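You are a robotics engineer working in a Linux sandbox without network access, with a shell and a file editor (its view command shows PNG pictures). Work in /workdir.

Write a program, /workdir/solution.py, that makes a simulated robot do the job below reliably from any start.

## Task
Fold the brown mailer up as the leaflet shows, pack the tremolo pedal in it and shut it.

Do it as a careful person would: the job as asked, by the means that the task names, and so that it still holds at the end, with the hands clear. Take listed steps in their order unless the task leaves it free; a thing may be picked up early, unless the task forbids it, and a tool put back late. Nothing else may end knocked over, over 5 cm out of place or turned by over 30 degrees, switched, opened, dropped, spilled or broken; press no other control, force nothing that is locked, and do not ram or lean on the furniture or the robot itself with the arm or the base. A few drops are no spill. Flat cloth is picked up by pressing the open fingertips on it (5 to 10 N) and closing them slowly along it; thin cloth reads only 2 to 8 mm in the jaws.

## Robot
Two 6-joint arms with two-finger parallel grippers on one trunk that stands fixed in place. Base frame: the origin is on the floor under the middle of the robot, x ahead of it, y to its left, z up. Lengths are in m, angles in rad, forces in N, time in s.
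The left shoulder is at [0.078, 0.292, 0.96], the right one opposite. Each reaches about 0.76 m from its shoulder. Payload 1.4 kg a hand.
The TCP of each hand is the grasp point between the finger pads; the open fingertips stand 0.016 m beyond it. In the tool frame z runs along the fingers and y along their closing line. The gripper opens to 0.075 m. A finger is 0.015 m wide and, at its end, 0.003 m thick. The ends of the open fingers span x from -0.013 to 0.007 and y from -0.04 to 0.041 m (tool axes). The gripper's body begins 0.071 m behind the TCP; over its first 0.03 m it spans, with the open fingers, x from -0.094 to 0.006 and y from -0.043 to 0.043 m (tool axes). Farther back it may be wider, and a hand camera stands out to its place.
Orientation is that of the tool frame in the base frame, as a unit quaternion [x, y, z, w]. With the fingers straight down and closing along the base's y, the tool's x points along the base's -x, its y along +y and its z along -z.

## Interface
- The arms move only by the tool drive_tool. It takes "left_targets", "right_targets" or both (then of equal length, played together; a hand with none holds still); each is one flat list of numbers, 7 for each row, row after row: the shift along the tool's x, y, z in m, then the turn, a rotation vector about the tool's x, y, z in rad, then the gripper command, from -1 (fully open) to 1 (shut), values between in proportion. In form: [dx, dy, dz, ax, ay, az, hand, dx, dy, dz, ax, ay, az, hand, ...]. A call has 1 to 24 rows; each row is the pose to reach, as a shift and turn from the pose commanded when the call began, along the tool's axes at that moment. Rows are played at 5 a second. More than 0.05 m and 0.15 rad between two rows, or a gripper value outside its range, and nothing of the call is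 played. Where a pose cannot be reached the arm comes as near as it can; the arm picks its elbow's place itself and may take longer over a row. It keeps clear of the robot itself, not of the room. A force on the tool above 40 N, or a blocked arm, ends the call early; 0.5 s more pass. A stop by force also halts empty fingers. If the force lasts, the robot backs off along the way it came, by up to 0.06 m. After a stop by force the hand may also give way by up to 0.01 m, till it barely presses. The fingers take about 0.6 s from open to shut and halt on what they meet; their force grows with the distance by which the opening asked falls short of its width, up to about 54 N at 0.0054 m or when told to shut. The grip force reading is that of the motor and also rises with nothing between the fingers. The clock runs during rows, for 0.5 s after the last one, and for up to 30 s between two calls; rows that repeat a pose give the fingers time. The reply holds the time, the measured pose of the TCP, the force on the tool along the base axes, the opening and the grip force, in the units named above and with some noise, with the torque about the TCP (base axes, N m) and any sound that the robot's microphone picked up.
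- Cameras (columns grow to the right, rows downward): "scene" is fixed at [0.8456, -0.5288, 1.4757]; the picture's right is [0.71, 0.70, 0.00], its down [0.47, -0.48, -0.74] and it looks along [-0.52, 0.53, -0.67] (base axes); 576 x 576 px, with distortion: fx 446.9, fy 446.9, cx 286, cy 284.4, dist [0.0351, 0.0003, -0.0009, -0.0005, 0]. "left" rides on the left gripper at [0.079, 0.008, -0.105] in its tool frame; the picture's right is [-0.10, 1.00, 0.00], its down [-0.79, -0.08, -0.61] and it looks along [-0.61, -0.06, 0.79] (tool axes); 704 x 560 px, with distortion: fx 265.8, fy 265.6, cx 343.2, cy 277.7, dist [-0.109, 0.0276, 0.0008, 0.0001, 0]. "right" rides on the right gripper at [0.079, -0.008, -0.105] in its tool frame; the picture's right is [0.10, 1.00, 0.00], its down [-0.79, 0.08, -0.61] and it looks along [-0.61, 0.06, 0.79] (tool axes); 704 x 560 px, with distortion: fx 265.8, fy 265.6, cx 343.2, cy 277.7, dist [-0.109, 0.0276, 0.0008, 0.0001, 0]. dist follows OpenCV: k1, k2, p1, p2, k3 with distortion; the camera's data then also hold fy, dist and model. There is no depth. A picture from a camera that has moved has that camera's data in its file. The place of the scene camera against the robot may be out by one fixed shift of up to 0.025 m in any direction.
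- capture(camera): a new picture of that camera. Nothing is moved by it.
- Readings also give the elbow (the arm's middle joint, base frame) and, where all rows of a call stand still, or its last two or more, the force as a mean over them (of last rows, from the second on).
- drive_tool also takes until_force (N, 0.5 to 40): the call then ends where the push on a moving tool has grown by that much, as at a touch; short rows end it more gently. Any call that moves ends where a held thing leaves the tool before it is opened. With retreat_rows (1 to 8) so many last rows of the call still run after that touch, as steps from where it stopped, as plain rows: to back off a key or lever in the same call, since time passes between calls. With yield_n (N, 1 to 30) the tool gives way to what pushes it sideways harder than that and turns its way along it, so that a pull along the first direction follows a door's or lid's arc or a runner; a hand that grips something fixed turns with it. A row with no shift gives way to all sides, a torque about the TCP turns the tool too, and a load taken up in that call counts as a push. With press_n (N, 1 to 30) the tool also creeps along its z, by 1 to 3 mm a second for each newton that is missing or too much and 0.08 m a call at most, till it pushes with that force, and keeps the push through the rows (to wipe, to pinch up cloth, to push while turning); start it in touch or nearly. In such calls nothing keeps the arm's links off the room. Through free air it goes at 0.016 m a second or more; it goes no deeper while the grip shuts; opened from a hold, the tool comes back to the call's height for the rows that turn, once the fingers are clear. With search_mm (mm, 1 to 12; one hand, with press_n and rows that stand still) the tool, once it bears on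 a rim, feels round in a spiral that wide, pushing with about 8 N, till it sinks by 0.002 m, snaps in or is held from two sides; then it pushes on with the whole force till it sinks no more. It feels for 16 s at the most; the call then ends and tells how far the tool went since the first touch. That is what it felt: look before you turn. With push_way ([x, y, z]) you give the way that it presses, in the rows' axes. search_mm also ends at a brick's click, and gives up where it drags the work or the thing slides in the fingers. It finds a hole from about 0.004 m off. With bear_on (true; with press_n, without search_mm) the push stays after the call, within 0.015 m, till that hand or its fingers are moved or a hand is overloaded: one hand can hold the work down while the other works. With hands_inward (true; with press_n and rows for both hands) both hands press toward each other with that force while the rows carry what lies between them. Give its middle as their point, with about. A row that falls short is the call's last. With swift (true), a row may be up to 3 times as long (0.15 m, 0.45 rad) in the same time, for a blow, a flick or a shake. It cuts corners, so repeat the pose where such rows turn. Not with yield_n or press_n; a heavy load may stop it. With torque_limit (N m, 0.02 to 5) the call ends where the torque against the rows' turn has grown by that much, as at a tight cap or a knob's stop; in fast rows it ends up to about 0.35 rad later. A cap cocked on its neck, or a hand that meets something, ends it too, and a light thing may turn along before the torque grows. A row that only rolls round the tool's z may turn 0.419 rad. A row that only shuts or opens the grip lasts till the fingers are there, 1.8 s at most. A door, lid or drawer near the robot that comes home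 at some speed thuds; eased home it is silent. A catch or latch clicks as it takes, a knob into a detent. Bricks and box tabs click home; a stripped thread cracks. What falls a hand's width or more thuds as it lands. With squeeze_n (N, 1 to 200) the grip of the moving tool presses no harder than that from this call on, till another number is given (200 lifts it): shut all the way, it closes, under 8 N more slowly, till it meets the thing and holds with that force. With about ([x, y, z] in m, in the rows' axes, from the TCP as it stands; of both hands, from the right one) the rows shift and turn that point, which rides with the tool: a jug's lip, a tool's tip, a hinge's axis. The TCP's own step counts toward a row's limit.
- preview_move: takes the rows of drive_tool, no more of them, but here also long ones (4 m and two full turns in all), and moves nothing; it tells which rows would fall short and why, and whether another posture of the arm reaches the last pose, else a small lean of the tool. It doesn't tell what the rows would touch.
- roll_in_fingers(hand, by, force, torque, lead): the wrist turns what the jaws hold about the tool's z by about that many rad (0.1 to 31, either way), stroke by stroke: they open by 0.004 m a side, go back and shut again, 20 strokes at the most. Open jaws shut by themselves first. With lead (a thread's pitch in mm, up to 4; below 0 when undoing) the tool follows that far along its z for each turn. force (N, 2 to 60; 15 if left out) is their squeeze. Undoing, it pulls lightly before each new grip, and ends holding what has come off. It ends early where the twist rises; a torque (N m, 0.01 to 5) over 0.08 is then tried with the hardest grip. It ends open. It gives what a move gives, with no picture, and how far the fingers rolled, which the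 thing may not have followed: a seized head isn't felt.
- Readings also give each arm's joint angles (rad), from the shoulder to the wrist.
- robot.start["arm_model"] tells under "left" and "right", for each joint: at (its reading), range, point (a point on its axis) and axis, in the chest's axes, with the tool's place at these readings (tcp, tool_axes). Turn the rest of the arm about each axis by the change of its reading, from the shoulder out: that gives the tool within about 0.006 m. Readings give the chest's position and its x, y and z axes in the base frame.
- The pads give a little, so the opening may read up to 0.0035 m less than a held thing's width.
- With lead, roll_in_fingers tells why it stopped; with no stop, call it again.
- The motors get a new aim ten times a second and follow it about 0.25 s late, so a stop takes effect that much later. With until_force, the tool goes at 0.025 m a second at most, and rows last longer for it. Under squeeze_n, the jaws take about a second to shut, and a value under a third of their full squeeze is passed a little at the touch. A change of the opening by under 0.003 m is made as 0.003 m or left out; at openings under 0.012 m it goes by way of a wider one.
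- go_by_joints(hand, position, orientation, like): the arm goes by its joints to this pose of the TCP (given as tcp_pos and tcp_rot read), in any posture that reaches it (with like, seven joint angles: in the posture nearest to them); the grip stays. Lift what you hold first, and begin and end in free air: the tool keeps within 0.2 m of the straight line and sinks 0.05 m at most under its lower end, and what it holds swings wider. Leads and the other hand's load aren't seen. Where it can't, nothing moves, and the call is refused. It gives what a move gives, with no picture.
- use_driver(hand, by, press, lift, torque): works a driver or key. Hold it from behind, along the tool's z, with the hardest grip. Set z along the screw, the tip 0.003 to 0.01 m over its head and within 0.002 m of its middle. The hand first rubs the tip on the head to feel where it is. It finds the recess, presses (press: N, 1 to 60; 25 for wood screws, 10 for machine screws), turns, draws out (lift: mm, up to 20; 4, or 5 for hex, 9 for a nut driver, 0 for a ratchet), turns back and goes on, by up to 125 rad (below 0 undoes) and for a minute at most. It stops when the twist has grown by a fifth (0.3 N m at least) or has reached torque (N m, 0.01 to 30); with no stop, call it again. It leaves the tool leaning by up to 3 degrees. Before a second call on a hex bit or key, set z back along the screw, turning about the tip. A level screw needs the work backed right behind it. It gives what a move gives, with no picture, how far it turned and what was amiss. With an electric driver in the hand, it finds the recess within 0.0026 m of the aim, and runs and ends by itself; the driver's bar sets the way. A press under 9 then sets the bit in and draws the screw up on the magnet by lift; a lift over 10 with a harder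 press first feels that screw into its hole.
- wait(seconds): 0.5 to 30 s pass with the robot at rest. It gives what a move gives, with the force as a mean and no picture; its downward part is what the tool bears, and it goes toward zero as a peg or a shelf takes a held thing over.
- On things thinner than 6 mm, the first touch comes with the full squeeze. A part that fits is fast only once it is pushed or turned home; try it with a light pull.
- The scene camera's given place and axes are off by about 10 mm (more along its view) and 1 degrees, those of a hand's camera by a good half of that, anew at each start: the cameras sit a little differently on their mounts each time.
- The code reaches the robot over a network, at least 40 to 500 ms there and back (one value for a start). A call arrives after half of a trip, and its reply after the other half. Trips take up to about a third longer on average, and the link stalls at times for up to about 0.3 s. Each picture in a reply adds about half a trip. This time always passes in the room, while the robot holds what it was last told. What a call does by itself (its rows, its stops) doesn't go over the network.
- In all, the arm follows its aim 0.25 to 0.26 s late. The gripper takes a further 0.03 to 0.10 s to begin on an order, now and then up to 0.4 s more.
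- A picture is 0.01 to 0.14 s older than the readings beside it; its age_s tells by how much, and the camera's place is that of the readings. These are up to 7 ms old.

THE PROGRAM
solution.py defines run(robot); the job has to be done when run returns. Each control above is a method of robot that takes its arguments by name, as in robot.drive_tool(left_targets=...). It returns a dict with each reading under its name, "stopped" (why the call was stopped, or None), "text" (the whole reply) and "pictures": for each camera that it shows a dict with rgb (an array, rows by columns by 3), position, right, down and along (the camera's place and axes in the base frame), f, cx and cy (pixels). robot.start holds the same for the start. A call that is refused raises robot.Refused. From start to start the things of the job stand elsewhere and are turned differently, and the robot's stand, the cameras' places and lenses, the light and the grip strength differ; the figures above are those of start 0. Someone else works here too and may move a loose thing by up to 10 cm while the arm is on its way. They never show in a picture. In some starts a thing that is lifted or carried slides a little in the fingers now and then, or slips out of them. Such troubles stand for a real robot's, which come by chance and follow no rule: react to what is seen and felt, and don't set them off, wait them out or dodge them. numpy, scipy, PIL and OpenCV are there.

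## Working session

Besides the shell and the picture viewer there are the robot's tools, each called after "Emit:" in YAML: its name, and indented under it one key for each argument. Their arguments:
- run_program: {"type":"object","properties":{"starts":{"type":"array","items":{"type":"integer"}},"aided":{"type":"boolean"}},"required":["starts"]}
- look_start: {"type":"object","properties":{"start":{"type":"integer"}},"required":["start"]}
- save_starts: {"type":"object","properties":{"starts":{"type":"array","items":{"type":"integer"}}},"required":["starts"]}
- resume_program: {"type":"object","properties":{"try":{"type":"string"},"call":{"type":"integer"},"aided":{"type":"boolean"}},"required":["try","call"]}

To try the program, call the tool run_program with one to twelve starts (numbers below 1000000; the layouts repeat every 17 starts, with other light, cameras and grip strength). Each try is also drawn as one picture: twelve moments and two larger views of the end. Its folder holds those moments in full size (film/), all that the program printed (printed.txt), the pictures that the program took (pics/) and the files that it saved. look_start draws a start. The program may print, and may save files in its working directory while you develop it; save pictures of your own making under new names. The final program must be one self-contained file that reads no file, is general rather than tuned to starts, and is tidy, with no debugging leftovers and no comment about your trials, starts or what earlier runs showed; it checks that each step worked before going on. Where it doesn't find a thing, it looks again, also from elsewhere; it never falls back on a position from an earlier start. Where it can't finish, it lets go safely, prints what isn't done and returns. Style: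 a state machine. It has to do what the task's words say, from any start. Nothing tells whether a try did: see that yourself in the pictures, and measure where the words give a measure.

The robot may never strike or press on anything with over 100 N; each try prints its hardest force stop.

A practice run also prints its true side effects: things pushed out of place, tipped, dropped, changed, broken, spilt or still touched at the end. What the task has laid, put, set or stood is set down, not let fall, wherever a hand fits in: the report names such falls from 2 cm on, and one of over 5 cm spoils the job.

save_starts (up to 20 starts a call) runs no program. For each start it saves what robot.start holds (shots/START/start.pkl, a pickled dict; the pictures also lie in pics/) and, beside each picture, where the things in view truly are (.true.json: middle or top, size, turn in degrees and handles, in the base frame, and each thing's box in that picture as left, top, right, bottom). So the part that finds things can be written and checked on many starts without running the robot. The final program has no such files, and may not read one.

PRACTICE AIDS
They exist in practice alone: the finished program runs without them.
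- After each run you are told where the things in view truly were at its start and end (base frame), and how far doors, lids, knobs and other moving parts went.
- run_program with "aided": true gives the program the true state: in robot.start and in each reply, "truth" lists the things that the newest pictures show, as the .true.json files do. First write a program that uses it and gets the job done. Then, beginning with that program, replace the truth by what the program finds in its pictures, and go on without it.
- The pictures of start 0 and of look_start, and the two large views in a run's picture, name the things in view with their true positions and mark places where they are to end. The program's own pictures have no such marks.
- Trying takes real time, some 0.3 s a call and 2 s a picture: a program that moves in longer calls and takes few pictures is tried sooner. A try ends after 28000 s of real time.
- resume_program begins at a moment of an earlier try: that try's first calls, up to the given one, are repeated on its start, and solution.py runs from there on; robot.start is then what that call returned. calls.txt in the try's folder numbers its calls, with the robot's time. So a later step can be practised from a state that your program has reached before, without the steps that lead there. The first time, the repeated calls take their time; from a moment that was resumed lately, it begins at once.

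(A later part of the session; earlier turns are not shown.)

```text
truly, at the end (base frame, m): brown mailer left wall top middle [0.446, 0.098, 0.8], turned to 80.2 degrees (shut 90.0, open 0.0); brown mailer right wall top middle [0.44, -0.062, 0.8], turned to 81.6 degrees (shut 90.0, open 0.0); brown mailer left outer wall middle [0.446, 0.101, 0.771], turned to 89.6 degrees (shut 90.0, open 0.0); brown mailer left inner wall middle [0.446, 0.094, 0.772], turned to 99.0 degrees (shut 90.0, open 0.0); brown mailer right outer wall middle [0.44, -0.066, 0.771], turned to 89.6 degrees (shut 90.0, open 0.0); brown mailer right inner wall middle [0.441, -0.059, 0.772], turned to 97.6 degrees (shut 90.0, open 0.0); brown mailer right lid wing middle [0.442, -0.054, 0.777], turned to 90.4 degrees (shut 90.0, open 0.0); brown mailer lid middle [0.443, 0.018, 0.797], turned to 91.3 degrees (shut 90.0, open 0.0); brown mailer back wall middle [0.489, 0.016, 0.771], turned to 91.2 degrees (shut 90.0, open 0.0); brown mailer tuck flap middle [0.399, 0.019, 0.77], turned to 88.2 degrees (shut 90.0, open 0.0); brown mailer front wall middle [0.396, 0.019, 0.77], turned to 89.2 degrees (shut 90.0, open 0.0); mailer leaflet middle [0.589, 0.479, 0.873], turned -26.0 degrees; green mini plug middle [0.761, -0.062, 0.754], turned -45.0 degrees; green mini plug middle [0.786, -0.088, 0.754], turned -45.0 degrees; yellow mini plug middle [0.81, -0.112, 0.754], turned -45.0 degrees; yellow mini plug middle [0.836, -0.137, 0.754], turned -45.0 degrees
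truly, parts that move: brown mailer left outer wall turns from 90 (shut) to 0 (open) degrees: -0 at the start, -0.1 to 90.5 on the way, 89.6 at the end; brown mailer left front ear turns from 90 (shut) to 0 (open) degrees: -0 at the start, -27.9 to 163.3 on the way, 89.4 at the end; brown mailer front wall turns from 90 (shut) to 0 (open) degrees: 0 at the start, 0 to 146.9 on the way, 89.2 at the end; brown mailer left wall top turns from 90 (shut) to 0 (open) degrees: -0 at the start, -0.5 to 99 on the way, 80.2 at the end; brown mailer left back ear turns from 90 (shut) to 0 (open) degrees: 0 at the start, -33.5 to 168.1 on the way, 89.4 at the end; brown mailer left inner wall turns from 90 (shut) to 0 (open) degrees: -0 at the start, -0 to 112.1 on the way, 99 at the end; brown mailer back wall turns from 90 (shut) to 0 (open) degrees: -0 at the start, -0 to 148.2 on the way, 91.2 at the end; brown mailer right front ear turns from 90 (shut) to 0 (open) degrees: -0 at the start, -27.9 to 162.9 on the way, 89.4 at the end
The mailer is folded, packed and shut.

start 133: the program ran to its end; ended at 840 s after 354 calls; force stops 0; side effects: none; picture: runs/102_start133/film.png
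truly, at the start (base frame, m): brown mailer middle [0.355, 0.024, 0.741], turned -32.0 degrees; tremolo pedal middle [0.632, -0.157, 0.756], turned 57.0 degrees; brown mailer inside top [0.358, 0.027, 0.743], turned -32.0 degrees; brown mailer left back ear middle [0.31, 0.14, 0.741], turned to 0.0 degrees (shut 90.0, open 0.0); brown mailer left lid wing middle [0.356, 0.199, 0.741], turned to 0.0 degrees (shut 90.0, open 0.0); brown mailer left outer wall middle [0.26, 0.084, 0.741], turned to -0.0 degrees (shut 90.0, open 0.0); brown mailer left wall top middle [0.233, 0.101, 0.741], turned to -0.0 degrees (shut 90.0, open 0.0); brown mailer back wall middle [0.396, 0.088, 0.741], turned to -0.0 degrees (shut 90.0, open 0.0); brown mailer left inner wall middle [0.206, 0.117, 0.741], turned to -0.0 degrees (shut 90.0, open 0.0); brown mailer lid middle [0.435, 0.151, 0.741], turned to -0.0 degrees (shut 90.0, open 0.0); brown mailer front wall middle [0.316, -0.04, 0.741], turned to 0.0 degrees (shut 90.0, open 0.0); brown mailer right front ear middle [0.401, -0.092, 0.741], turned to -0.0 degrees (shut 90.0, open 0.0); brown mailer left front ear middle [0.231, 0.014, 0.741], turned to -0.0 degrees (shut 90.0, open 0.0); brown mailer tuck flap middle [0.472, 0.21, 0.741], turned to -0.0 degrees (shut 90.0, open 0.0); brown mailer right back ear middle [0.479, 0.033, 0.741], turned to 0.0 degrees (shut 90.0, open 0.0); brown mailer right outer wall middle [0.451, -0.036, 0.741], turned to -0.0 degrees (shut 90.0, open 0.0)
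truly, at the end (base frame, m): brown mailer middle [0.441, 0.011, 0.741], turned -98.0 degrees; brown mailer left wall top middle [0.452, 0.091, 0.8], turned to 84.4 degrees (shut 90.0, open 0.0); brown mailer right wall top middle [0.43, -0.068, 0.8], turned to 83.1 degrees (shut 90.0, open 0.0); brown mailer left outer wall middle [0.453, 0.094, 0.771], turned to 89.5 degrees (shut 90.0, open 0.0); brown mailer right outer wall middle [0.43, -0.071, 0.771], turned to 89.6 degrees (shut 90.0, open 0.0); brown mailer left lid wing middle [0.452, 0.083, 0.778], turned to 89.0 degrees (shut 90.0, open 0.0); brown mailer left inner wall middle [0.452, 0.087, 0.772], turned to 94.9 degrees (shut 90.0, open 0.0); brown mailer right lid wing middle [0.432, -0.06, 0.778], turned to 90.2 degrees (shut 90.0, open 0.0); brown mailer right inner wall middle [0.431, -0.064, 0.772], turned to 96.1 degrees (shut 90.0, open 0.0); brown mailer lid middle [0.442, 0.011, 0.798], turned to 90.1 degrees (shut 90.0, open 0.0); brown mailer tuck flap middle [0.398, 0.018, 0.772], turned to 89.5 degrees (shut 90.0, open 0.0); brown mailer back wall middle [0.487, 0.005, 0.771], turned to 91.2 degrees (shut 90.0, open 0.0); brown mailer front wall middle [0.395, 0.018, 0.77], turned to 89.2 degrees (shut 90.0, open 0.0); mailer leaflet middle [0.639, 0.346, 0.873], turned -34.0 degrees; green mini plug middle [0.761, -0.133, 0.754], turned -45.0 degrees; green mini plug middle [0.786, -0.158, 0.754], turned -45.0 degrees
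truly, parts that move: brown mailer left back ear turns from 90 (shut) to 0 (open) degrees: 0 at the start, -30.6 to 168 on the way, 89.4 at the end; brown mailer left lid wing turns from 90 (shut) to 0 (open) degrees: 0 at the start, -8.9 to 138.5 on the way, 89 at the end; brown mailer left outer wall turns from 90 (shut) to 0 (open) degrees: -0 at the start, -0.1 to 90.5 on the way, 89.5 at the end; brown mailer left wall top turns from 90 (shut) to 0 (open) degrees: -0 at the start, -0.3 to 99 on the way, 84.4 at the end; brown mailer back wall turns from 90 (shut) to 0 (open) degrees: -0 at the start, -0 to 147.6 on the way, 91.2 at the end; brown mailer left inner wall turns from 90 (shut) to 0 (open) degrees: -0 at the start, -0 to 112.6 on the way, 94.9 at the end; brown mailer lid turns from 90 (shut) to 0 (open) degrees: -0 at the start, -8 to 91.5 on the way, 90.1 at the end; brown mailer front wall turns from 90 (shut) to 0 (open) degrees: 0 at the start, 0 to 147.6 on the way, 89.2 at the end
The mailer is folded, packed and shut.

start 134: the program ran to its end; ended at 809 s after 334 calls; force stops 0; side effects: none; picture: runs/102_start134/film.png
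truly, at the start (base frame, m): brown mailer middle [0.38, 0.055, 0.741], turned -80.0 degrees; tremolo pedal middle [0.605, -0.161, 0.756], turned 73.0 degrees; brown mailer inside top [0.384, 0.055, 0.743], turned -80.0 degrees; brown mailer left wall top middle [0.355, 0.198, 0.741], turned to -0.0 degrees (shut 90.0, open 0.0); brown mailer left outer wall middle [0.361, 0.166, 0.741], turned to -0.0 degrees (shut 90.0, open 0.0); brown mailer left inner wall middle [0.35, 0.229, 0.741], turned to -0.0 degrees (shut 90.0, open 0.0); brown mailer left front ear middle [0.29, 0.141, 0.741], turned to -0.0 degrees (shut 90.0, open 0.0); brown mailer left back ear middle [0.436, 0.166, 0.741], turned to 0.0 degrees (shut 90.0, open 0.0); brown mailer front wall middle [0.306, 0.042, 0.741], turned to 0.0 degrees (shut 90.0, open 0.0); brown mailer back wall middle [0.454, 0.068, 0.741], turned to -0.0 degrees (shut 90.0, open 0.0); brown mailer left lid wing middle [0.511, 0.172, 0.741], turned to 0.0 degrees (shut 90.0, open 0.0); brown mailer lid middle [0.527, 0.08, 0.741], turned to -0.0 degrees (shut 90.0, open 0.0); brown mailer right front ear middle [0.324, -0.056, 0.741], turned to -0.0 degrees (shut 90.0, open 0.0); brown mailer right outer wall middle [0.399, -0.056, 0.741], turned to -0.0 degrees (shut 90.0, open 0.0); brown mailer right back ear middle [0.469, -0.031, 0.741], turned to 0.0 degrees (shut 90.0, open 0.0); brown mailer tuck flap middle [0.596, 0.092, 0.741], turned to -0.0 degrees (shut 90.0, open 0.0)
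truly, at the end (base frame, m): brown mailer middle [0.44, 0.02, 0.741], turned -93.0 degrees; brown mailer left wall top middle [0.445, 0.1, 0.8], turned to 81.9 degrees (shut 90.0, open 0.0); brown mailer right wall top middle [0.435, -0.06, 0.8], turned to 80.3 degrees (shut 90.0, open 0.0); brown mailer left outer wall middle [0.445, 0.103, 0.771], turned to 89.6 degrees (shut 90.0, open 0.0); brown mailer left inner wall middle [0.444, 0.096, 0.772], turned to 97.3 degrees (shut 90.0, open 0.0); brown mailer right outer wall middle [0.435, -0.063, 0.771], turned to 89.6 degrees (shut 90.0, open 0.0); brown mailer right inner wall middle [0.435, -0.056, 0.772], turned to 98.9 degrees (shut 90.0, open 0.0); brown mailer right lid wing middle [0.437, -0.052, 0.777], turned to 90.4 degrees (shut 90.0, open 0.0); brown mailer lid middle [0.44, 0.02, 0.798], turned to 90.9 degrees (shut 90.0, open 0.0); brown mailer back wall middle [0.486, 0.017, 0.771], turned to 91.2 degrees (shut 90.0, open 0.0); brown mailer tuck flap middle [0.396, 0.023, 0.771], turned to 88.7 degrees (shut 90.0, open 0.0); brown mailer front wall middle [0.393, 0.023, 0.77], turned to 89.2 degrees (shut 90.0, open 0.0); mailer leaflet middle [0.678, 0.336, 0.873], turned -55.0 degrees; green mini plug middle [0.761, -0.133, 0.754], turned -45.0 degrees; green mini plug middle [0.786, -0.158, 0.754], turned -45.0 degrees
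truly, parts that move: brown mailer left wall top turns from 90 (shut) to 0 (open) degrees: -0 at the start, -0.3 to 98.9 on the way, 81.9 at the end; brown mailer left outer wall turns from 90 (shut) to 0 (open) degrees: -0 at the start, -0.1 to 90.6 on the way, 89.6 at the end; brown mailer left inner wall turns from 90 (shut) to 0 (open) degrees: -0 at the start, -0 to 111.7 on the way, 97.3 at the end; brown mailer left front ear turns from 90 (shut) to 0 (open) degrees: -0 at the start, -27.9 to 163.1 on the way, 89.4 at the end; brown mailer left back ear turns from 90 (shut) to 0 (open) degrees: 0 at the start, -38.2 to 168 on the way, 89.4 at the end; brown mailer front wall turns from 90 (shut) to 0 (open) degrees: 0 at the start, 0 to 146.7 on the way, 89.2 at the end; brown mailer back wall turns from 90 (shut) to 0 (open) degrees: -0 at the start, -0 to 149.3 on the way, 91.2 at the end; brown mailer left lid wing turns from 90 (shut) to 0 (open) degrees: 0 at the start, -8.6 to 136.1 on the way, 90.3 at the end
pack pedal: stopped in row 5 (right hand): the held thing left the tool; the commanded pose is now the measured one
The mailer is folded, packed and shut.

start 135: the program ran to its end; ended at 825 s after 366 calls; force stops 0; side effects: none; picture: runs/102_start135/film.png
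truly, at the start (base frame, m): brown mailer middle [0.276, 0.076, 0.741], turned -28.0 degrees; tremolo pedal middle [0.587, -0.072, 0.756], turned -152.0 degrees; brown mailer inside top [0.278, 0.08, 0.743], turned -28.0 degrees; brown mailer back wall middle [0.312, 0.143, 0.741], turned to -0.0 degrees (shut 90.0, open 0.0); brown mailer left back ear middle [0.223, 0.189, 0.741], turned to 0.0 degrees (shut 90.0, open 0.0); brown mailer right front ear middle [0.33, -0.036, 0.741], turned to -0.0 degrees (shut 90.0, open 0.0); brown mailer left lid wing middle [0.265, 0.252, 0.741], turned to 0.0 degrees (shut 90.0, open 0.0); brown mailer lid middle [0.347, 0.208, 0.741], turned to -0.0 degrees (shut 90.0, open 0.0); brown mailer front wall middle [0.241, 0.01, 0.741], turned to 0.0 degrees (shut 90.0, open 0.0); brown mailer left outer wall middle [0.177, 0.129, 0.741], turned to -0.0 degrees (shut 90.0, open 0.0); brown mailer tuck flap middle [0.38, 0.27, 0.741], turned to -0.0 degrees (shut 90.0, open 0.0); brown mailer left wall top middle [0.149, 0.145, 0.741], turned to -0.0 degrees (shut 90.0, open 0.0); brown mailer right outer wall middle [0.376, 0.023, 0.741], turned to -0.0 degrees (shut 90.0, open 0.0); brown mailer right lid wing middle [0.428, 0.164, 0.741], turned to 0.0 degrees (shut 90.0, open 0.0); brown mailer right back ear middle [0.399, 0.095, 0.741], turned to 0.0 degrees (shut 90.0, open 0.0); brown mailer right wall top middle [0.404, 0.008, 0.741], turned to -0.0 degrees (shut 90.0, open 0.0)
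truly, at the end (base frame, m): brown mailer left wall top middle [0.451, 0.097, 0.8], turned to 81.1 degrees (shut 90.0, open 0.0); brown mailer right wall top middle [0.437, -0.063, 0.8], turned to 84.0 degrees (shut 90.0, open 0.0); brown mailer left outer wall middle [0.452, 0.1, 0.771], turned to 89.6 degrees (shut 90.0, open 0.0); brown mailer right outer wall middle [0.437, -0.066, 0.771], turned to 89.5 degrees (shut 90.0, open 0.0); brown mailer left inner wall middle [0.451, 0.093, 0.772], turned to 98.1 degrees (shut 90.0, open 0.0); brown mailer left front ear middle [0.425, 0.099, 0.769], turned to 89.4 degrees (shut 90.0, open 0.0); brown mailer right lid wing middle [0.44, -0.055, 0.777], turned to 90.3 degrees (shut 90.0, open 0.0); brown mailer right inner wall middle [0.438, -0.059, 0.772], turned to 95.3 degrees (shut 90.0, open 0.0); brown mailer lid middle [0.445, 0.017, 0.798], turned to 91.1 degrees (shut 90.0, open 0.0); brown mailer tuck flap middle [0.401, 0.021, 0.77], turned to 88.5 degrees (shut 90.0, open 0.0); brown mailer back wall middle [0.49, 0.013, 0.771], turned to 91.2 degrees (shut 90.0, open 0.0); brown mailer front wall middle [0.398, 0.021, 0.77], turned to 89.2 degrees (shut 90.0, open 0.0); mailer leaflet middle [0.618, 0.367, 0.873], turned -36.0 degrees; green mini plug middle [0.726, -0.098, 0.754], turned -45.0 degrees; green mini plug middle [0.751, -0.123, 0.754], turned -45.0 degrees; yellow mini plug middle [0.775, -0.147, 0.754], turned -45.0 degrees
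truly, parts that move: brown mailer back wall turns from 90 (shut) to 0 (open) degrees: -0 at the start, -0.1 to 148.2 on the way, 91.2 at the end; brown mailer left back ear turns from 90 (shut) to 0 (open) degrees: 0 at the start, -33.5 to 168.2 on the way, 89.4 at the end; brown mailer right front ear turns from 90 (shut) to 0 (open) degrees: -0 at the start, -33.2 to 163.3 on the way, 89.4 at the end; brown mailer left lid wing turns from 90 (shut) to 0 (open) degrees: 0 at the start, -8.5 to 136.6 on the way, 89 at the end; brown mailer lid turns from 90 (shut) to 0 (open) degrees: -0 at the start, -7.9 to 91.5 on the way, 91.1 at the end; brown mailer front wall turns from 90 (shut) to 0 (open) degrees: 0 at the start, 0 to 148.1 on the way, 89.2 at the end; brown mailer left outer wall turns from 90 (shut) to 0 (open) degrees: -0 at the start, -0.1 to 90.5 on the way, 89.6 at the end; brown mailer tuck flap turns from 90 (shut) to 0 (open) degrees: -0 at the start, -0 to 135.4 on the way, 88.5 at the end
The mailer is folded, packed and shut.

start 136: the program ran to its end; ended at 748 s after 331 calls; force stops 0; side effects: none; picture: runs/102_start136/film.png
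truly, at the start (base frame, m): brown mailer middle [0.336, 0.085, 0.741], turned -75.0 degrees; tremolo pedal middle [0.665, -0.064, 0.756], turned 35.0 degrees; brown mailer inside top [0.34, 0.087, 0.743], turned -75.0 degrees; brown mailer right inner wall middle [0.383, -0.085, 0.741], turned to -0.0 degrees (shut 90.0, open 0.0); brown mailer right front ear middle [0.292, -0.031, 0.741], turned to -0.0 degrees (shut 90.0, open 0.0); brown mailer right wall top middle [0.375, -0.054, 0.741], turned to -0.0 degrees (shut 90.0, open 0.0); brown mailer right outer wall middle [0.366, -0.023, 0.741], turned to -0.0 degrees (shut 90.0, open 0.0); brown mailer left outer wall middle [0.307, 0.194, 0.741], turned to -0.0 degrees (shut 90.0, open 0.0); brown mailer left front ear middle [0.239, 0.162, 0.741], turned to -0.0 degrees (shut 90.0, open 0.0); brown mailer left wall top middle [0.298, 0.225, 0.741], turned to -0.0 degrees (shut 90.0, open 0.0); brown mailer right back ear middle [0.434, 0.009, 0.741], turned to 0.0 degrees (shut 90.0, open 0.0); brown mailer left inner wall middle [0.29, 0.256, 0.741], turned to -0.0 degrees (shut 90.0, open 0.0); brown mailer left back ear middle [0.381, 0.201, 0.741], turned to 0.0 degrees (shut 90.0, open 0.0); brown mailer front wall middle [0.264, 0.066, 0.741], turned to 0.0 degrees (shut 90.0, open 0.0); brown mailer back wall middle [0.409, 0.106, 0.741], turned to -0.0 degrees (shut 90.0, open 0.0); brown mailer left lid wing middle [0.456, 0.214, 0.741], turned to 0.0 degrees (shut 90.0, open 0.0)
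truly, at the end (base frame, m): brown mailer left wall top middle [0.443, 0.088, 0.8], turned to 84.3 degrees (shut 90.0, open 0.0); brown mailer right wall top middle [0.434, -0.072, 0.8], turned to 85.1 degrees (shut 90.0, open 0.0); brown mailer left outer wall middle [0.444, 0.091, 0.771], turned to 89.5 degrees (shut 90.0, open 0.0); brown mailer right outer wall middle [0.434, -0.076, 0.771], turned to 89.5 degrees (shut 90.0, open 0.0); brown mailer left inner wall middle [0.443, 0.084, 0.772], turned to 94.9 degrees (shut 90.0, open 0.0); brown mailer right inner wall middle [0.434, -0.069, 0.772], turned to 94.2 degrees (shut 90.0, open 0.0); brown mailer right lid wing middle [0.436, -0.064, 0.776], turned to 90.3 degrees (shut 90.0, open 0.0); brown mailer lid middle [0.439, 0.008, 0.797], turned to 91.5 degrees (shut 90.0, open 0.0); brown mailer back wall middle [0.484, 0.005, 0.771], turned to 91.3 degrees (shut 90.0, open 0.0); brown mailer tuck flap middle [0.395, 0.01, 0.77], turned to 88.1 degrees (shut 90.0, open 0.0); brown mailer front wall middle [0.392, 0.011, 0.77], turned to 89.2 degrees (shut 90.0, open 0.0); mailer leaflet middle [0.632, 0.458, 0.873], turned -43.0 degrees; green mini plug middle [0.761, -0.062, 0.754], turned -45.0 degrees; green mini plug middle [0.786, -0.088, 0.754], turned -45.0 degrees; yellow mini plug middle [0.81, -0.112, 0.754], turned -45.0 degrees
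truly, parts that move: brown mailer right inner wall turns from 90 (shut) to 0 (open) degrees: -0 at the start, -0 to 112.5 on the way, 94.2 at the end; brown mailer right front ear turns from 90 (shut) to 0 (open) degrees: -0 at the start, -29.5 to 162.7 on the way, 89.4 at the end; brown mailer right wall top turns from 90 (shut) to 0 (open) degrees: -0 at the start, -0.4 to 99 on the way, 85.1 at the end; brown mailer right outer wall turns from 90 (shut) to 0 (open) degrees: -0 at the start, -0.1 to 90.5 on the way, 89.5 at the end; brown mailer left outer wall turns from 90 (shut) to 0 (open) degrees: -0 at the start, -0.1 to 90.6 on the way, 89.5 at the end; brown mailer left front ear turns from 90 (shut) to 0 (open) degrees: -0 at the start, -29.5 to 163.3 on the way, 89.4 at the end; brown mailer left wall top turns from 90 (shut) to 0 (open) degrees: -0 at the start, -0.4 to 99 on the way, 84.3 at the end; brown mailer right back ear turns from 90 (shut) to 0 (open) degrees: 0 at the start, -32.5 to 166 on the way, 89.4 at the end
The mailer is folded, packed and shut.

start 137: the program ran to its end; ended at 918 s after 373 calls; force stops 0; side effects: none; picture: runs/102_start137/film.png
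truly, at the start (base frame, m): brown mailer middle [0.377, 0.016, 0.741], turned -55.0 degrees; tremolo pedal middle [0.612, -0.065, 0.756], turned 121.0 degrees; brown mailer inside top [0.38, 0.018, 0.743], turned -55.0 degrees; brown mailer right front ear middle [0.374, -0.109, 0.741], turned to -0.0 degrees (shut 90.0, open 0.0); brown mailer right wall top middle [0.46, -0.103, 0.741], turned to -0.0 degrees (shut 90.0, open 0.0); brown mailer right outer wall middle [0.441, -0.077, 0.741], turned to -0.0 degrees (shut 90.0, open 0.0); brown mailer right inner wall middle [0.478, -0.129, 0.741], turned to -0.0 degrees (shut 90.0, open 0.0); brown mailer front wall middle [0.315, -0.027, 0.741], turned to 0.0 degrees (shut 90.0, open 0.0); brown mailer left wall top middle [0.294, 0.135, 0.741], turned to -0.0 degrees (shut 90.0, open 0.0); brown mailer left inner wall middle [0.276, 0.16, 0.741], turned to -0.0 degrees (shut 90.0, open 0.0); brown mailer left outer wall middle [0.313, 0.108, 0.741], turned to -0.0 degrees (shut 90.0, open 0.0); brown mailer left back ear middle [0.38, 0.14, 0.741], turned to 0.0 degrees (shut 90.0, open 0.0); brown mailer left front ear middle [0.259, 0.055, 0.741], turned to -0.0 degrees (shut 90.0, open 0.0); brown mailer right back ear middle [0.495, -0.024, 0.741], turned to 0.0 degrees (shut 90.0, open 0.0); brown mailer left lid wing middle [0.446, 0.177, 0.741], turned to 0.0 degrees (shut 90.0, open 0.0); brown mailer back wall middle [0.439, 0.059, 0.741], turned to -0.0 degrees (shut 90.0, open 0.0)
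truly, at the end (base frame, m): brown mailer left wall top middle [0.445, 0.096, 0.8], turned to 82.9 degrees (shut 90.0, open 0.0); brown mailer right wall top middle [0.437, -0.064, 0.8], turned to 82.5 degrees (shut 90.0, open 0.0); brown mailer left outer wall middle [0.445, 0.099, 0.771], turned to 89.6 degrees (shut 90.0, open 0.0); brown mailer right outer wall middle [0.437, -0.067, 0.771], turned to 89.6 degrees (shut 90.0, open 0.0); brown mailer left inner wall middle [0.445, 0.092, 0.772], turned to 96.3 degrees (shut 90.0, open 0.0); brown mailer right inner wall middle [0.438, -0.06, 0.772], turned to 96.7 degrees (shut 90.0, open 0.0); brown mailer right lid wing middle [0.439, -0.056, 0.776], turned to 90.4 degrees (shut 90.0, open 0.0); brown mailer lid middle [0.441, 0.016, 0.797], turned to 91.5 degrees (shut 90.0, open 0.0); brown mailer back wall middle [0.487, 0.014, 0.771], turned to 91.3 degrees (shut 90.0, open 0.0); brown mailer tuck flap middle [0.397, 0.018, 0.77], turned to 88.1 degrees (shut 90.0, open 0.0); brown mailer front wall middle [0.394, 0.018, 0.77], turned to 89.1 degrees (shut 90.0, open 0.0); mailer leaflet middle [0.736, 0.276, 0.873], turned -55.0 degrees; green mini plug middle [0.761, -0.133, 0.754], turned -45.0 degrees; green mini plug middle [0.786, -0.158, 0.754], turned -45.0 degrees; yellow mini plug middle [0.81, -0.182, 0.754], turned -45.0 degrees; yellow mini plug middle [0.836, -0.208, 0.754], turned -45.0 degrees
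truly, parts that move: brown mailer right front ear turns from 90 (shut) to 0 (open) degrees: -0 at the start, -42.1 to 163.2 on the way, 89.4 at the end; brown mailer right wall top turns from 90 (shut) to 0 (open) degrees: -0 at the start, -0.6 to 98.7 on the way, 82.5 at the end; brown mailer right outer wall turns from 90 (shut) to 0 (open) degrees: -0 at the start, -0.1 to 90.5 on the way, 89.6 at the end; brown mailer right inner wall turns from 90 (shut) to 0 (open) degrees: -0 at the start, -0 to 100.2 on the way, 96.7 at the end; brown mailer front wall turns from 90 (shut) to 0 (open) degrees: 0 at the start, 0 to 150.2 on the way, 89.1 at the end; brown mailer left wall top turns from 90 (shut) to 0 (open) degrees: -0 at the start, -0.4 to 98.6 on the way, 82.9 at the end; brown mailer left inner wall turns from 90 (shut) to 0 (open) degrees: -0 at the start, -0 to 111.8 on the way, 96.3 at the end; brown mailer left outer wall turns from 90 (shut) to 0 (open) degrees: -0 at the start, -0.1 to 90.6 on the way, 89.6 at the end
The mailer is folded, packed and shut.

start 138: the program ran to its end; ended at 893 s after 398 calls; force stops 1, the hardest at 40 N; side effects: none; picture: runs/102_start138/film.png
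truly, at the start (base frame, m): brown mailer middle [0.364, 0.123, 0.741], turned -122.0 degrees; tremolo pedal middle [0.457, -0.13, 0.756], turned 81.0 degrees; brown mailer inside top [0.367, 0.12, 0.743], turned -122.0 degrees; brown mailer front wall middle [0.3, 0.162, 0.741], turned to 0.0 degrees (shut 90.0, open 0.0); brown mailer left front ear middle [0.354, 0.246, 0.741], turned to -0.0 degrees (shut 90.0, open 0.0); brown mailer left outer wall middle [0.423, 0.218, 0.741], turned to -0.0 degrees (shut 90.0, open 0.0); brown mailer left wall top middle [0.44, 0.246, 0.741], turned to -0.0 degrees (shut 90.0, open 0.0); brown mailer back wall middle [0.428, 0.083, 0.741], turned to -0.0 degrees (shut 90.0, open 0.0); brown mailer left back ear middle [0.48, 0.168, 0.741], turned to 0.0 degrees (shut 90.0, open 0.0); brown mailer left inner wall middle [0.457, 0.272, 0.741], turned to -0.0 degrees (shut 90.0, open 0.0); brown mailer right front ear middle [0.248, 0.077, 0.741], turned to -0.0 degrees (shut 90.0, open 0.0); brown mailer right outer wall middle [0.304, 0.027, 0.741], turned to -0.0 degrees (shut 90.0, open 0.0); brown mailer right back ear middle [0.374, -0.001, 0.741], turned to 0.0 degrees (shut 90.0, open 0.0); brown mailer right wall top middle [0.287, 0.0, 0.741], turned to -0.0 degrees (shut 90.0, open 0.0); brown mailer lid middle [0.491, 0.044, 0.741], turned to -0.0 degrees (shut 90.0, open 0.0); brown mailer left lid wing middle [0.54, 0.123, 0.741], turned to 0.0 degrees (shut 90.0, open 0.0)
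truly, at the end (base frame, m): brown mailer left wall top middle [0.421, 0.107, 0.8], turned to 80.2 degrees (shut 90.0, open 0.0); brown mailer right wall top middle [0.418, -0.054, 0.8], turned to 81.5 degrees (shut 90.0, open 0.0); brown mailer left outer wall middle [0.421, 0.11, 0.771], turned to 89.6 degrees (shut 90.0, open 0.0); brown mailer right outer wall middle [0.418, -0.057, 0.771], turned to 89.6 degrees (shut 90.0, open 0.0); brown mailer left inner wall middle [0.421, 0.103, 0.772], turned to 99.0 degrees (shut 90.0, open 0.0); brown mailer left lid wing middle [0.422, 0.098, 0.776], turned to 90.4 degrees (shut 90.0, open 0.0); brown mailer right inner wall middle [0.418, -0.05, 0.772], turned to 97.7 degrees (shut 90.0, open 0.0); brown mailer right lid wing middle [0.42, -0.046, 0.776], turned to 90.2 degrees (shut 90.0, open 0.0); brown mailer lid middle [0.42, 0.026, 0.797], turned to 91.5 degrees (shut 90.0, open 0.0); brown mailer back wall middle [0.465, 0.026, 0.771], turned to 91.3 degrees (shut 90.0, open 0.0); brown mailer tuck flap middle [0.376, 0.027, 0.77], turned to 88.0 degrees (shut 90.0, open 0.0); brown mailer front wall middle [0.373, 0.027, 0.77], turned to 89.2 degrees (shut 90.0, open 0.0); green mini plug middle [0.544, -0.282, 0.754], turned -90.0 degrees; green mini plug middle [0.544, -0.318, 0.754], turned -90.0 degrees; yellow mini plug middle [0.544, -0.352, 0.754], turned -90.0 degrees; yellow mini plug middle [0.544, -0.388, 0.754], turned -90.0 degrees
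truly, parts that move: brown mailer front wall turns from 90 (shut) to 0 (open) degrees: 0 at the start, 0 to 146.6 on the way, 89.2 at the end; brown mailer left front ear turns from 90 (shut) to 0 (open) degrees: -0 at the start, -27.9 to 163.6 on the way, 89.4 at the end; brown mailer left outer wall turns from 90 (shut) to 0 (open) degrees: -0 at the start, -0.1 to 90.5 on the way, 89.6 at the end; brown mailer left wall top turns from 90 (shut) to 0 (open) degrees: -0 at the start, -0.5 to 97.9 on the way, 80.2 at the end; brown mailer back wall turns from 90 (shut) to 0 (open) degrees: -0 at the start, -0 to 147.9 on the way, 91.3 at the end; brown mailer left back ear turns from 90 (shut) to 0 (open) degrees: 0 at the start, -31.8 to 170.1 on the way, 89.4 at the end; brown mailer left inner wall turns from 90 (shut) to 0 (open) degrees: -0 at the start, -0 to 111.9 on the way, 99 at the end; brown mailer right front ear turns from 90 (shut) to 0 (open) degrees: -0 at the start, -27.9 to 162.8 on the way, 89.4 at the end
left ears: stopped in row 16 (right hand): the force on the tool passed its limit at 40 N (the readings are from after the stop); the commanded pose is now the measured one
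The mailer is folded, packed and shut.

start 139: the program ran to its end; ended at 1028 s after 389 calls; force stops 0; side effects: none; picture: runs/102_start139/film.png
truly, at the start (base frame, m): brown mailer middle [0.25, 0.148, 0.741], turned -33.0 degrees; tremolo pedal middle [0.524, -0.053, 0.756], turned -23.0 degrees; brown mailer inside top [0.252, 0.151, 0.743], turned -33.0 degrees; brown mailer lid middle [0.33, 0.273, 0.741], turned to -0.0 degrees (shut 90.0, open 0.0); brown mailer left lid wing middle [0.252, 0.323, 0.741], turned to 0.0 degrees (shut 90.0, open 0.0); brown mailer back wall middle [0.29, 0.211, 0.741], turned to -0.0 degrees (shut 90.0, open 0.0); brown mailer left back ear middle [0.205, 0.264, 0.741], turned to 0.0 degrees (shut 90.0, open 0.0); brown mailer tuck flap middle [0.368, 0.332, 0.741], turned to -0.0 degrees (shut 90.0, open 0.0); brown mailer right lid wing middle [0.408, 0.223, 0.741], turned to 0.0 degrees (shut 90.0, open 0.0); brown mailer left outer wall middle [0.155, 0.208, 0.741], turned to -0.0 degrees (shut 90.0, open 0.0); brown mailer right back ear middle [0.374, 0.156, 0.741], turned to 0.0 degrees (shut 90.0, open 0.0); brown mailer left wall top middle [0.128, 0.226, 0.741], turned to -0.0 degrees (shut 90.0, open 0.0); brown mailer left inner wall middle [0.101, 0.243, 0.741], turned to -0.0 degrees (shut 90.0, open 0.0); brown mailer right outer wall middle [0.344, 0.087, 0.741], turned to -0.0 degrees (shut 90.0, open 0.0); brown mailer front wall middle [0.209, 0.084, 0.741], turned to 0.0 degrees (shut 90.0, open 0.0); brown mailer left front ear middle [0.125, 0.139, 0.741], turned to -0.0 degrees (shut 90.0, open 0.0)
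truly, at the end (base frame, m): brown mailer middle [0.421, 0.013, 0.741], turned -94.0 degrees; brown mailer left wall top middle [0.427, 0.093, 0.8], turned to 82.3 degrees (shut 90.0, open 0.0); brown mailer right wall top middle [0.415, -0.067, 0.8], turned to 83.7 degrees (shut 90.0, open 0.0); brown mailer left outer wall middle [0.427, 0.096, 0.771], turned to 89.6 degrees (shut 90.0, open 0.0); brown mailer right outer wall middle [0.415, -0.07, 0.771], turned to 89.5 degrees (shut 90.0, open 0.0); brown mailer left inner wall middle [0.427, 0.089, 0.772], turned to 96.9 degrees (shut 90.0, open 0.0); brown mailer right inner wall middle [0.415, -0.063, 0.772], turned to 95.5 degrees (shut 90.0, open 0.0); brown mailer right lid wing middle [0.417, -0.059, 0.777], turned to 90.3 degrees (shut 90.0, open 0.0); brown mailer lid middle [0.421, 0.013, 0.797], turned to 91.5 degrees (shut 90.0, open 0.0); brown mailer back wall middle [0.467, 0.01, 0.771], turned to 91.2 degrees (shut 90.0, open 0.0); brown mailer tuck flap middle [0.377, 0.016, 0.77], turned to 88.1 degrees (shut 90.0, open 0.0); brown mailer front wall middle [0.374, 0.016, 0.77], turned to 89.3 degrees (shut 90.0, open 0.0); mailer leaflet middle [0.624, 0.351, 0.873], turned -57.0 degrees; green mini plug middle [0.655, -0.027, 0.754], turned -45.0 degrees; green mini plug middle [0.68, -0.052, 0.754], turned -45.0 degrees; yellow mini plug middle [0.704, -0.076, 0.754], turned -45.0 degrees
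truly, parts that move: brown mailer lid turns from 90 (shut) to 0 (open) degrees: -0 at the start, -8 to 91.5 on the way, 91.5 at the end; brown mailer left lid wing turns from 90 (shut) to 0 (open) degrees: 0 at the start, -8.4 to 137.8 on the way, 90.3 at the end; brown mailer back wall turns from 90 (shut) to 0 (open) degrees: -0 at the start, -0 to 148.1 on the way, 91.2 at the end; brown mailer left back ear turns from 90 (shut) to 0 (open) degrees: 0 at the start, -33.1 to 168.6 on the way, 89.4 at the end; brown mailer tuck flap turns from 90 (shut) to 0 (open) degrees: -0 at the start, -0.2 to 128.8 on the way, 88.1 at the end; brown mailer right lid wing turns from 90 (shut) to 0 (open) degrees: 0 at the start, -2 to 137.6 on the way, 90.3 at the end; brown mailer left outer wall turns from 90 (shut) to 0 (open) degrees: -0 at the start, -0.1 to 90.6 on the way, 89.6 at the end; brown mailer right back ear turns from 90 (shut) to 0 (open) degrees: 0 at the start, -33.1 to 164.4 on the way, 89.4 at the end
pack pedal: the pedal is not in the hand
The mailer is folded, packed and shut.

start 140: the program ran to its end; ended at 786 s after 357 calls; force stops 0; side effects: none; picture: runs/102_start140/film.png
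truly, at the start (base frame, m): brown mailer middle [0.359, -0.012, 0.741], turned -40.0 degrees; tremolo pedal middle [0.608, -0.187, 0.756], turned 25.0 degrees; brown mailer inside top [0.361, -0.009, 0.743], turned -40.0 degrees; brown mailer left back ear middle [0.329, 0.108, 0.741], turned to 0.0 degrees (shut 90.0, open 0.0); brown mailer left lid wing middle [0.382, 0.162, 0.741], turned to 0.0 degrees (shut 90.0, open 0.0); brown mailer left outer wall middle [0.272, 0.059, 0.741], turned to -0.0 degrees (shut 90.0, open 0.0); brown mailer left wall top middle [0.247, 0.08, 0.741], turned to -0.0 degrees (shut 90.0, open 0.0); brown mailer left inner wall middle [0.223, 0.1, 0.741], turned to -0.0 degrees (shut 90.0, open 0.0); brown mailer back wall middle [0.407, 0.046, 0.741], turned to -0.0 degrees (shut 90.0, open 0.0); brown mailer lid middle [0.454, 0.103, 0.741], turned to -0.0 degrees (shut 90.0, open 0.0); brown mailer left front ear middle [0.235, -0.006, 0.741], turned to -0.0 degrees (shut 90.0, open 0.0); brown mailer tuck flap middle [0.499, 0.157, 0.741], turned to -0.0 degrees (shut 90.0, open 0.0); brown mailer front wall middle [0.311, -0.07, 0.741], turned to 0.0 degrees (shut 90.0, open 0.0); brown mailer right back ear middle [0.483, -0.019, 0.741], turned to 0.0 degrees (shut 90.0, open 0.0); brown mailer right lid wing middle [0.525, 0.043, 0.741], turned to 0.0 degrees (shut 90.0, open 0.0); brown mailer right outer wall middle [0.445, -0.084, 0.741], turned to -0.0 degrees (shut 90.0, open 0.0)
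truly, at the end (base frame, m): brown mailer middle [0.445, 0.011, 0.741], turned -93.0 degrees; brown mailer left wall top middle [0.449, 0.091, 0.8], turned to 83.0 degrees (shut 90.0, open 0.0); brown mailer right wall top middle [0.44, -0.069, 0.8], turned to 80.9 degrees (shut 90.0, open 0.0); brown mailer left outer wall middle [0.449, 0.094, 0.771], turned to 89.6 degrees (shut 90.0, open 0.0); brown mailer left inner wall middle [0.449, 0.087, 0.772], turned to 96.2 degrees (shut 90.0, open 0.0); brown mailer right outer wall middle [0.44, -0.072, 0.771], turned to 89.6 degrees (shut 90.0, open 0.0); brown mailer left front ear middle [0.422, 0.092, 0.769], turned to 89.4 degrees (shut 90.0, open 0.0); brown mailer right inner wall middle [0.44, -0.065, 0.772], turned to 98.3 degrees (shut 90.0, open 0.0); brown mailer right lid wing middle [0.442, -0.061, 0.776], turned to 90.4 degrees (shut 90.0, open 0.0); brown mailer lid middle [0.445, 0.011, 0.797], turned to 91.5 degrees (shut 90.0, open 0.0); brown mailer back wall middle [0.49, 0.008, 0.771], turned to 91.3 degrees (shut 90.0, open 0.0); brown mailer tuck flap middle [0.401, 0.013, 0.77], turned to 88.1 degrees (shut 90.0, open 0.0); brown mailer front wall middle [0.398, 0.014, 0.77], turned to 89.1 degrees (shut 90.0, open 0.0); mailer leaflet middle [0.551, 0.392, 0.873], turned -33.0 degrees; green mini plug middle [0.761, -0.133, 0.754], turned -45.0 degrees; green mini plug middle [0.786, -0.158, 0.754], turned -45.0 degrees
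truly, parts that move: brown mailer left back ear turns from 90 (shut) to 0 (open) degrees: 0 at the start, -32.1 to 168.1 on the way, 89.4 at the end; brown mailer left lid wing turns from 90 (shut) to 0 (open) degrees: 0 at the start, -9.1 to 138.5 on the way, 89.3 at the end; brown mailer left outer wall turns from 90 (shut) to 0 (open) degrees: -0 at the start, -0.1 to 90.5 on the way, 89.6 at the end; brown mailer left wall top turns from 90 (shut) to 0 (open) degrees: -0 at the start, -0.4 to 98.6 on the way, 83 at the end; brown mailer left inner wall turns from 90 (shut) to 0 (open) degrees: -0 at the start, -0 to 112 on the way, 96.2 at the end; brown mailer back wall turns from 90 (shut) to 0 (open) degrees: -0 at the start, -0 to 147.9 on the way, 91.3 at the end; brown mailer lid turns from 90 (shut) to 0 (open) degrees: -0 at the start, -7.2 to 91.5 on the way, 91.5 at the end; brown mailer left front ear turns from 90 (shut) to 0 (open) degrees: -0 at the start, -32.2 to 163.3 on the way, 89.4 at the end
The mailer is folded, packed and shut.

start 141: the program ran to its end; ended at 836 s after 359 calls; force stops 0; side effects: none; picture: runs/102_start141/film.png
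truly, at the start (base frame, m): brown mailer middle [0.411, 0.191, 0.741], turned -114.0 degrees; tremolo pedal middle [0.455, -0.17, 0.756], turned 24.0 degrees; brown mailer inside top [0.415, 0.19, 0.743], turned -114.0 degrees; brown mailer front wall middle [0.342, 0.221, 0.741], turned to 0.0 degrees (shut 90.0, open 0.0); brown mailer left front ear middle [0.384, 0.312, 0.741], turned to -0.0 degrees (shut 90.0, open 0.0); brown mailer left outer wall middle [0.456, 0.294, 0.741], turned to -0.0 degrees (shut 90.0, open 0.0); brown mailer left wall top middle [0.469, 0.324, 0.741], turned to -0.0 degrees (shut 90.0, open 0.0); brown mailer right front ear middle [0.303, 0.129, 0.741], turned to -0.0 degrees (shut 90.0, open 0.0); brown mailer back wall middle [0.481, 0.161, 0.741], turned to -0.0 degrees (shut 90.0, open 0.0); brown mailer left inner wall middle [0.482, 0.353, 0.741], turned to -0.0 degrees (shut 90.0, open 0.0); brown mailer left back ear middle [0.519, 0.253, 0.741], turned to 0.0 degrees (shut 90.0, open 0.0); brown mailer right outer wall middle [0.366, 0.088, 0.741], turned to -0.0 degrees (shut 90.0, open 0.0); brown mailer right wall top middle [0.353, 0.059, 0.741], turned to -0.0 degrees (shut 90.0, open 0.0); brown mailer right back ear middle [0.439, 0.07, 0.741], turned to 0.0 degrees (shut 90.0, open 0.0); brown mailer right inner wall middle [0.34, 0.03, 0.741], turned to -0.0 degrees (shut 90.0, open 0.0); brown mailer lid middle [0.548, 0.131, 0.741], turned to -0.0 degrees (shut 90.0, open 0.0)
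truly, at the end (base frame, m): brown mailer middle [0.431, 0.016, 0.741], turned -94.0 degrees; brown mailer left wall top middle [0.436, 0.096, 0.8], turned to 80.8 degrees (shut 90.0, open 0.0); brown mailer right wall top middle [0.425, -0.064, 0.8], turned to 81.7 degrees (shut 90.0, open 0.0); brown mailer left outer wall middle [0.436, 0.099, 0.771], turned to 89.6 degrees (shut 90.0, open 0.0); brown mailer right outer wall middle [0.425, -0.068, 0.771], turned to 89.6 degrees (shut 90.0, open 0.0); brown mailer left inner wall middle [0.436, 0.092, 0.772], turned to 98.4 degrees (shut 90.0, open 0.0); brown mailer left front ear middle [0.409, 0.098, 0.769], turned to 89.4 degrees (shut 90.0, open 0.0); brown mailer right inner wall middle [0.425, -0.06, 0.772], turned to 97.5 degrees (shut 90.0, open 0.0); brown mailer right lid wing middle [0.427, -0.056, 0.777], turned to 90.1 degrees (shut 90.0, open 0.0); brown mailer lid middle [0.431, 0.016, 0.797], turned to 91.4 degrees (shut 90.0, open 0.0); brown mailer back wall middle [0.476, 0.013, 0.771], turned to 91.2 degrees (shut 90.0, open 0.0); brown mailer tuck flap middle [0.387, 0.019, 0.77], turned to 88.1 degrees (shut 90.0, open 0.0); brown mailer front wall middle [0.384, 0.019, 0.77], turned to 89.2 degrees (shut 90.0, open 0.0); green mini plug middle [0.594, -0.232, 0.754], turned -90.0 degrees; green mini plug middle [0.594, -0.268, 0.754], turned -90.0 degrees; yellow mini plug middle [0.594, -0.302, 0.754], turned -90.0 degrees
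truly, parts that move: brown mailer front wall turns from 90 (shut) to 0 (open) degrees: 0 at the start, 0 to 149.2 on the way, 89.2 at the end; brown mailer left front ear turns from 90 (shut) to 0 (open) degrees: -0 at the start, -37.8 to 163.4 on the way, 89.4 at the end; brown mailer left outer wall turns from 90 (shut) to 0 (open) degrees: -0 at the start, -0.1 to 90.5 on the way, 89.6 at the end; brown mailer left wall top turns from 90 (shut) to 0 (open) degrees: -0 at the start, -0.5 to 99 on the way, 80.8 at the end; brown mailer right front ear turns from 90 (shut) to 0 (open) degrees: -0 at the start, -37.8 to 163 on the way, 89.4 at the end; brown mailer back wall turns from 90 (shut) to 0 (open) degrees: -0 at the start, -0 to 147.2 on the way, 91.2 at the end; brown mailer left inner wall turns from 90 (shut) to 0 (open) degrees: -0 at the start, -0 to 107.9 on the way, 98.4 at the end; brown mailer left back ear turns from 90 (shut) to 0 (open) degrees: 0 at the start, -29.2 to 168.3 on the way, 89.4 at the end
The mailer is folded, packed and shut.
```

```bash
cd /workdir; for s in 131 106 132 133 134 135 136 137 138 139 140 141; do echo "== $s"; cat runs/102_start$s/printed.txt | head -20; done; ls runs/102_start134 runs/102_start134/film; ls runs/102_start134/pics | wc -l
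```

```text
== 131
survey: the flat mailer was not seen well enough
The mailer is folded, packed and shut.
== 106
front wall: stopped in row 4 (left hand): the force on the tool passed its limit at 40 N (the readings are from after the stop); the commanded pose is now the measured one
left ears: stopped in row 15 (right hand): the force on the tool passed its limit at 40 N (the readings are from after the stop); the commanded pose is now the measured one
The mailer is folded, packed and shut.
== 132
The mailer is folded, packed and shut.
== 133
The mailer is folded, packed and shut.
== 134
pack pedal: stopped in row 5 (right hand): the held thing left the tool; the commanded pose is now the measured one
The mailer is folded, packed and shut.
== 135
The mailer is folded, packed and shut.
== 136
The mailer is folded, packed and shut.
== 137
The mailer is folded, packed and shut.
== 138
left ears: stopped in row 16 (right hand): the force on the tool passed its limit at 40 N (the readings are from after the stop); the commanded pose is now the measured one
The mailer is folded, packed and shut.
== 139
pack pedal: the pedal is not in the hand
The mailer is folded, packed and shut.
== 140
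The mailer is folded, packed and shut.
== 141
The mailer is folded, packed and shut.
runs/102_start134:
calls.txt
film
film.png
pics
printed.txt
solution.py

runs/102_start134/film:
00_0s.png
01_39s.png
02_73s.png
03_146s.png
04_195s.png
05_285s.png
06_361s.png
07_453s.png
08_556s.png
09_670s.png
10_731s.png
11_809s.png
198
```

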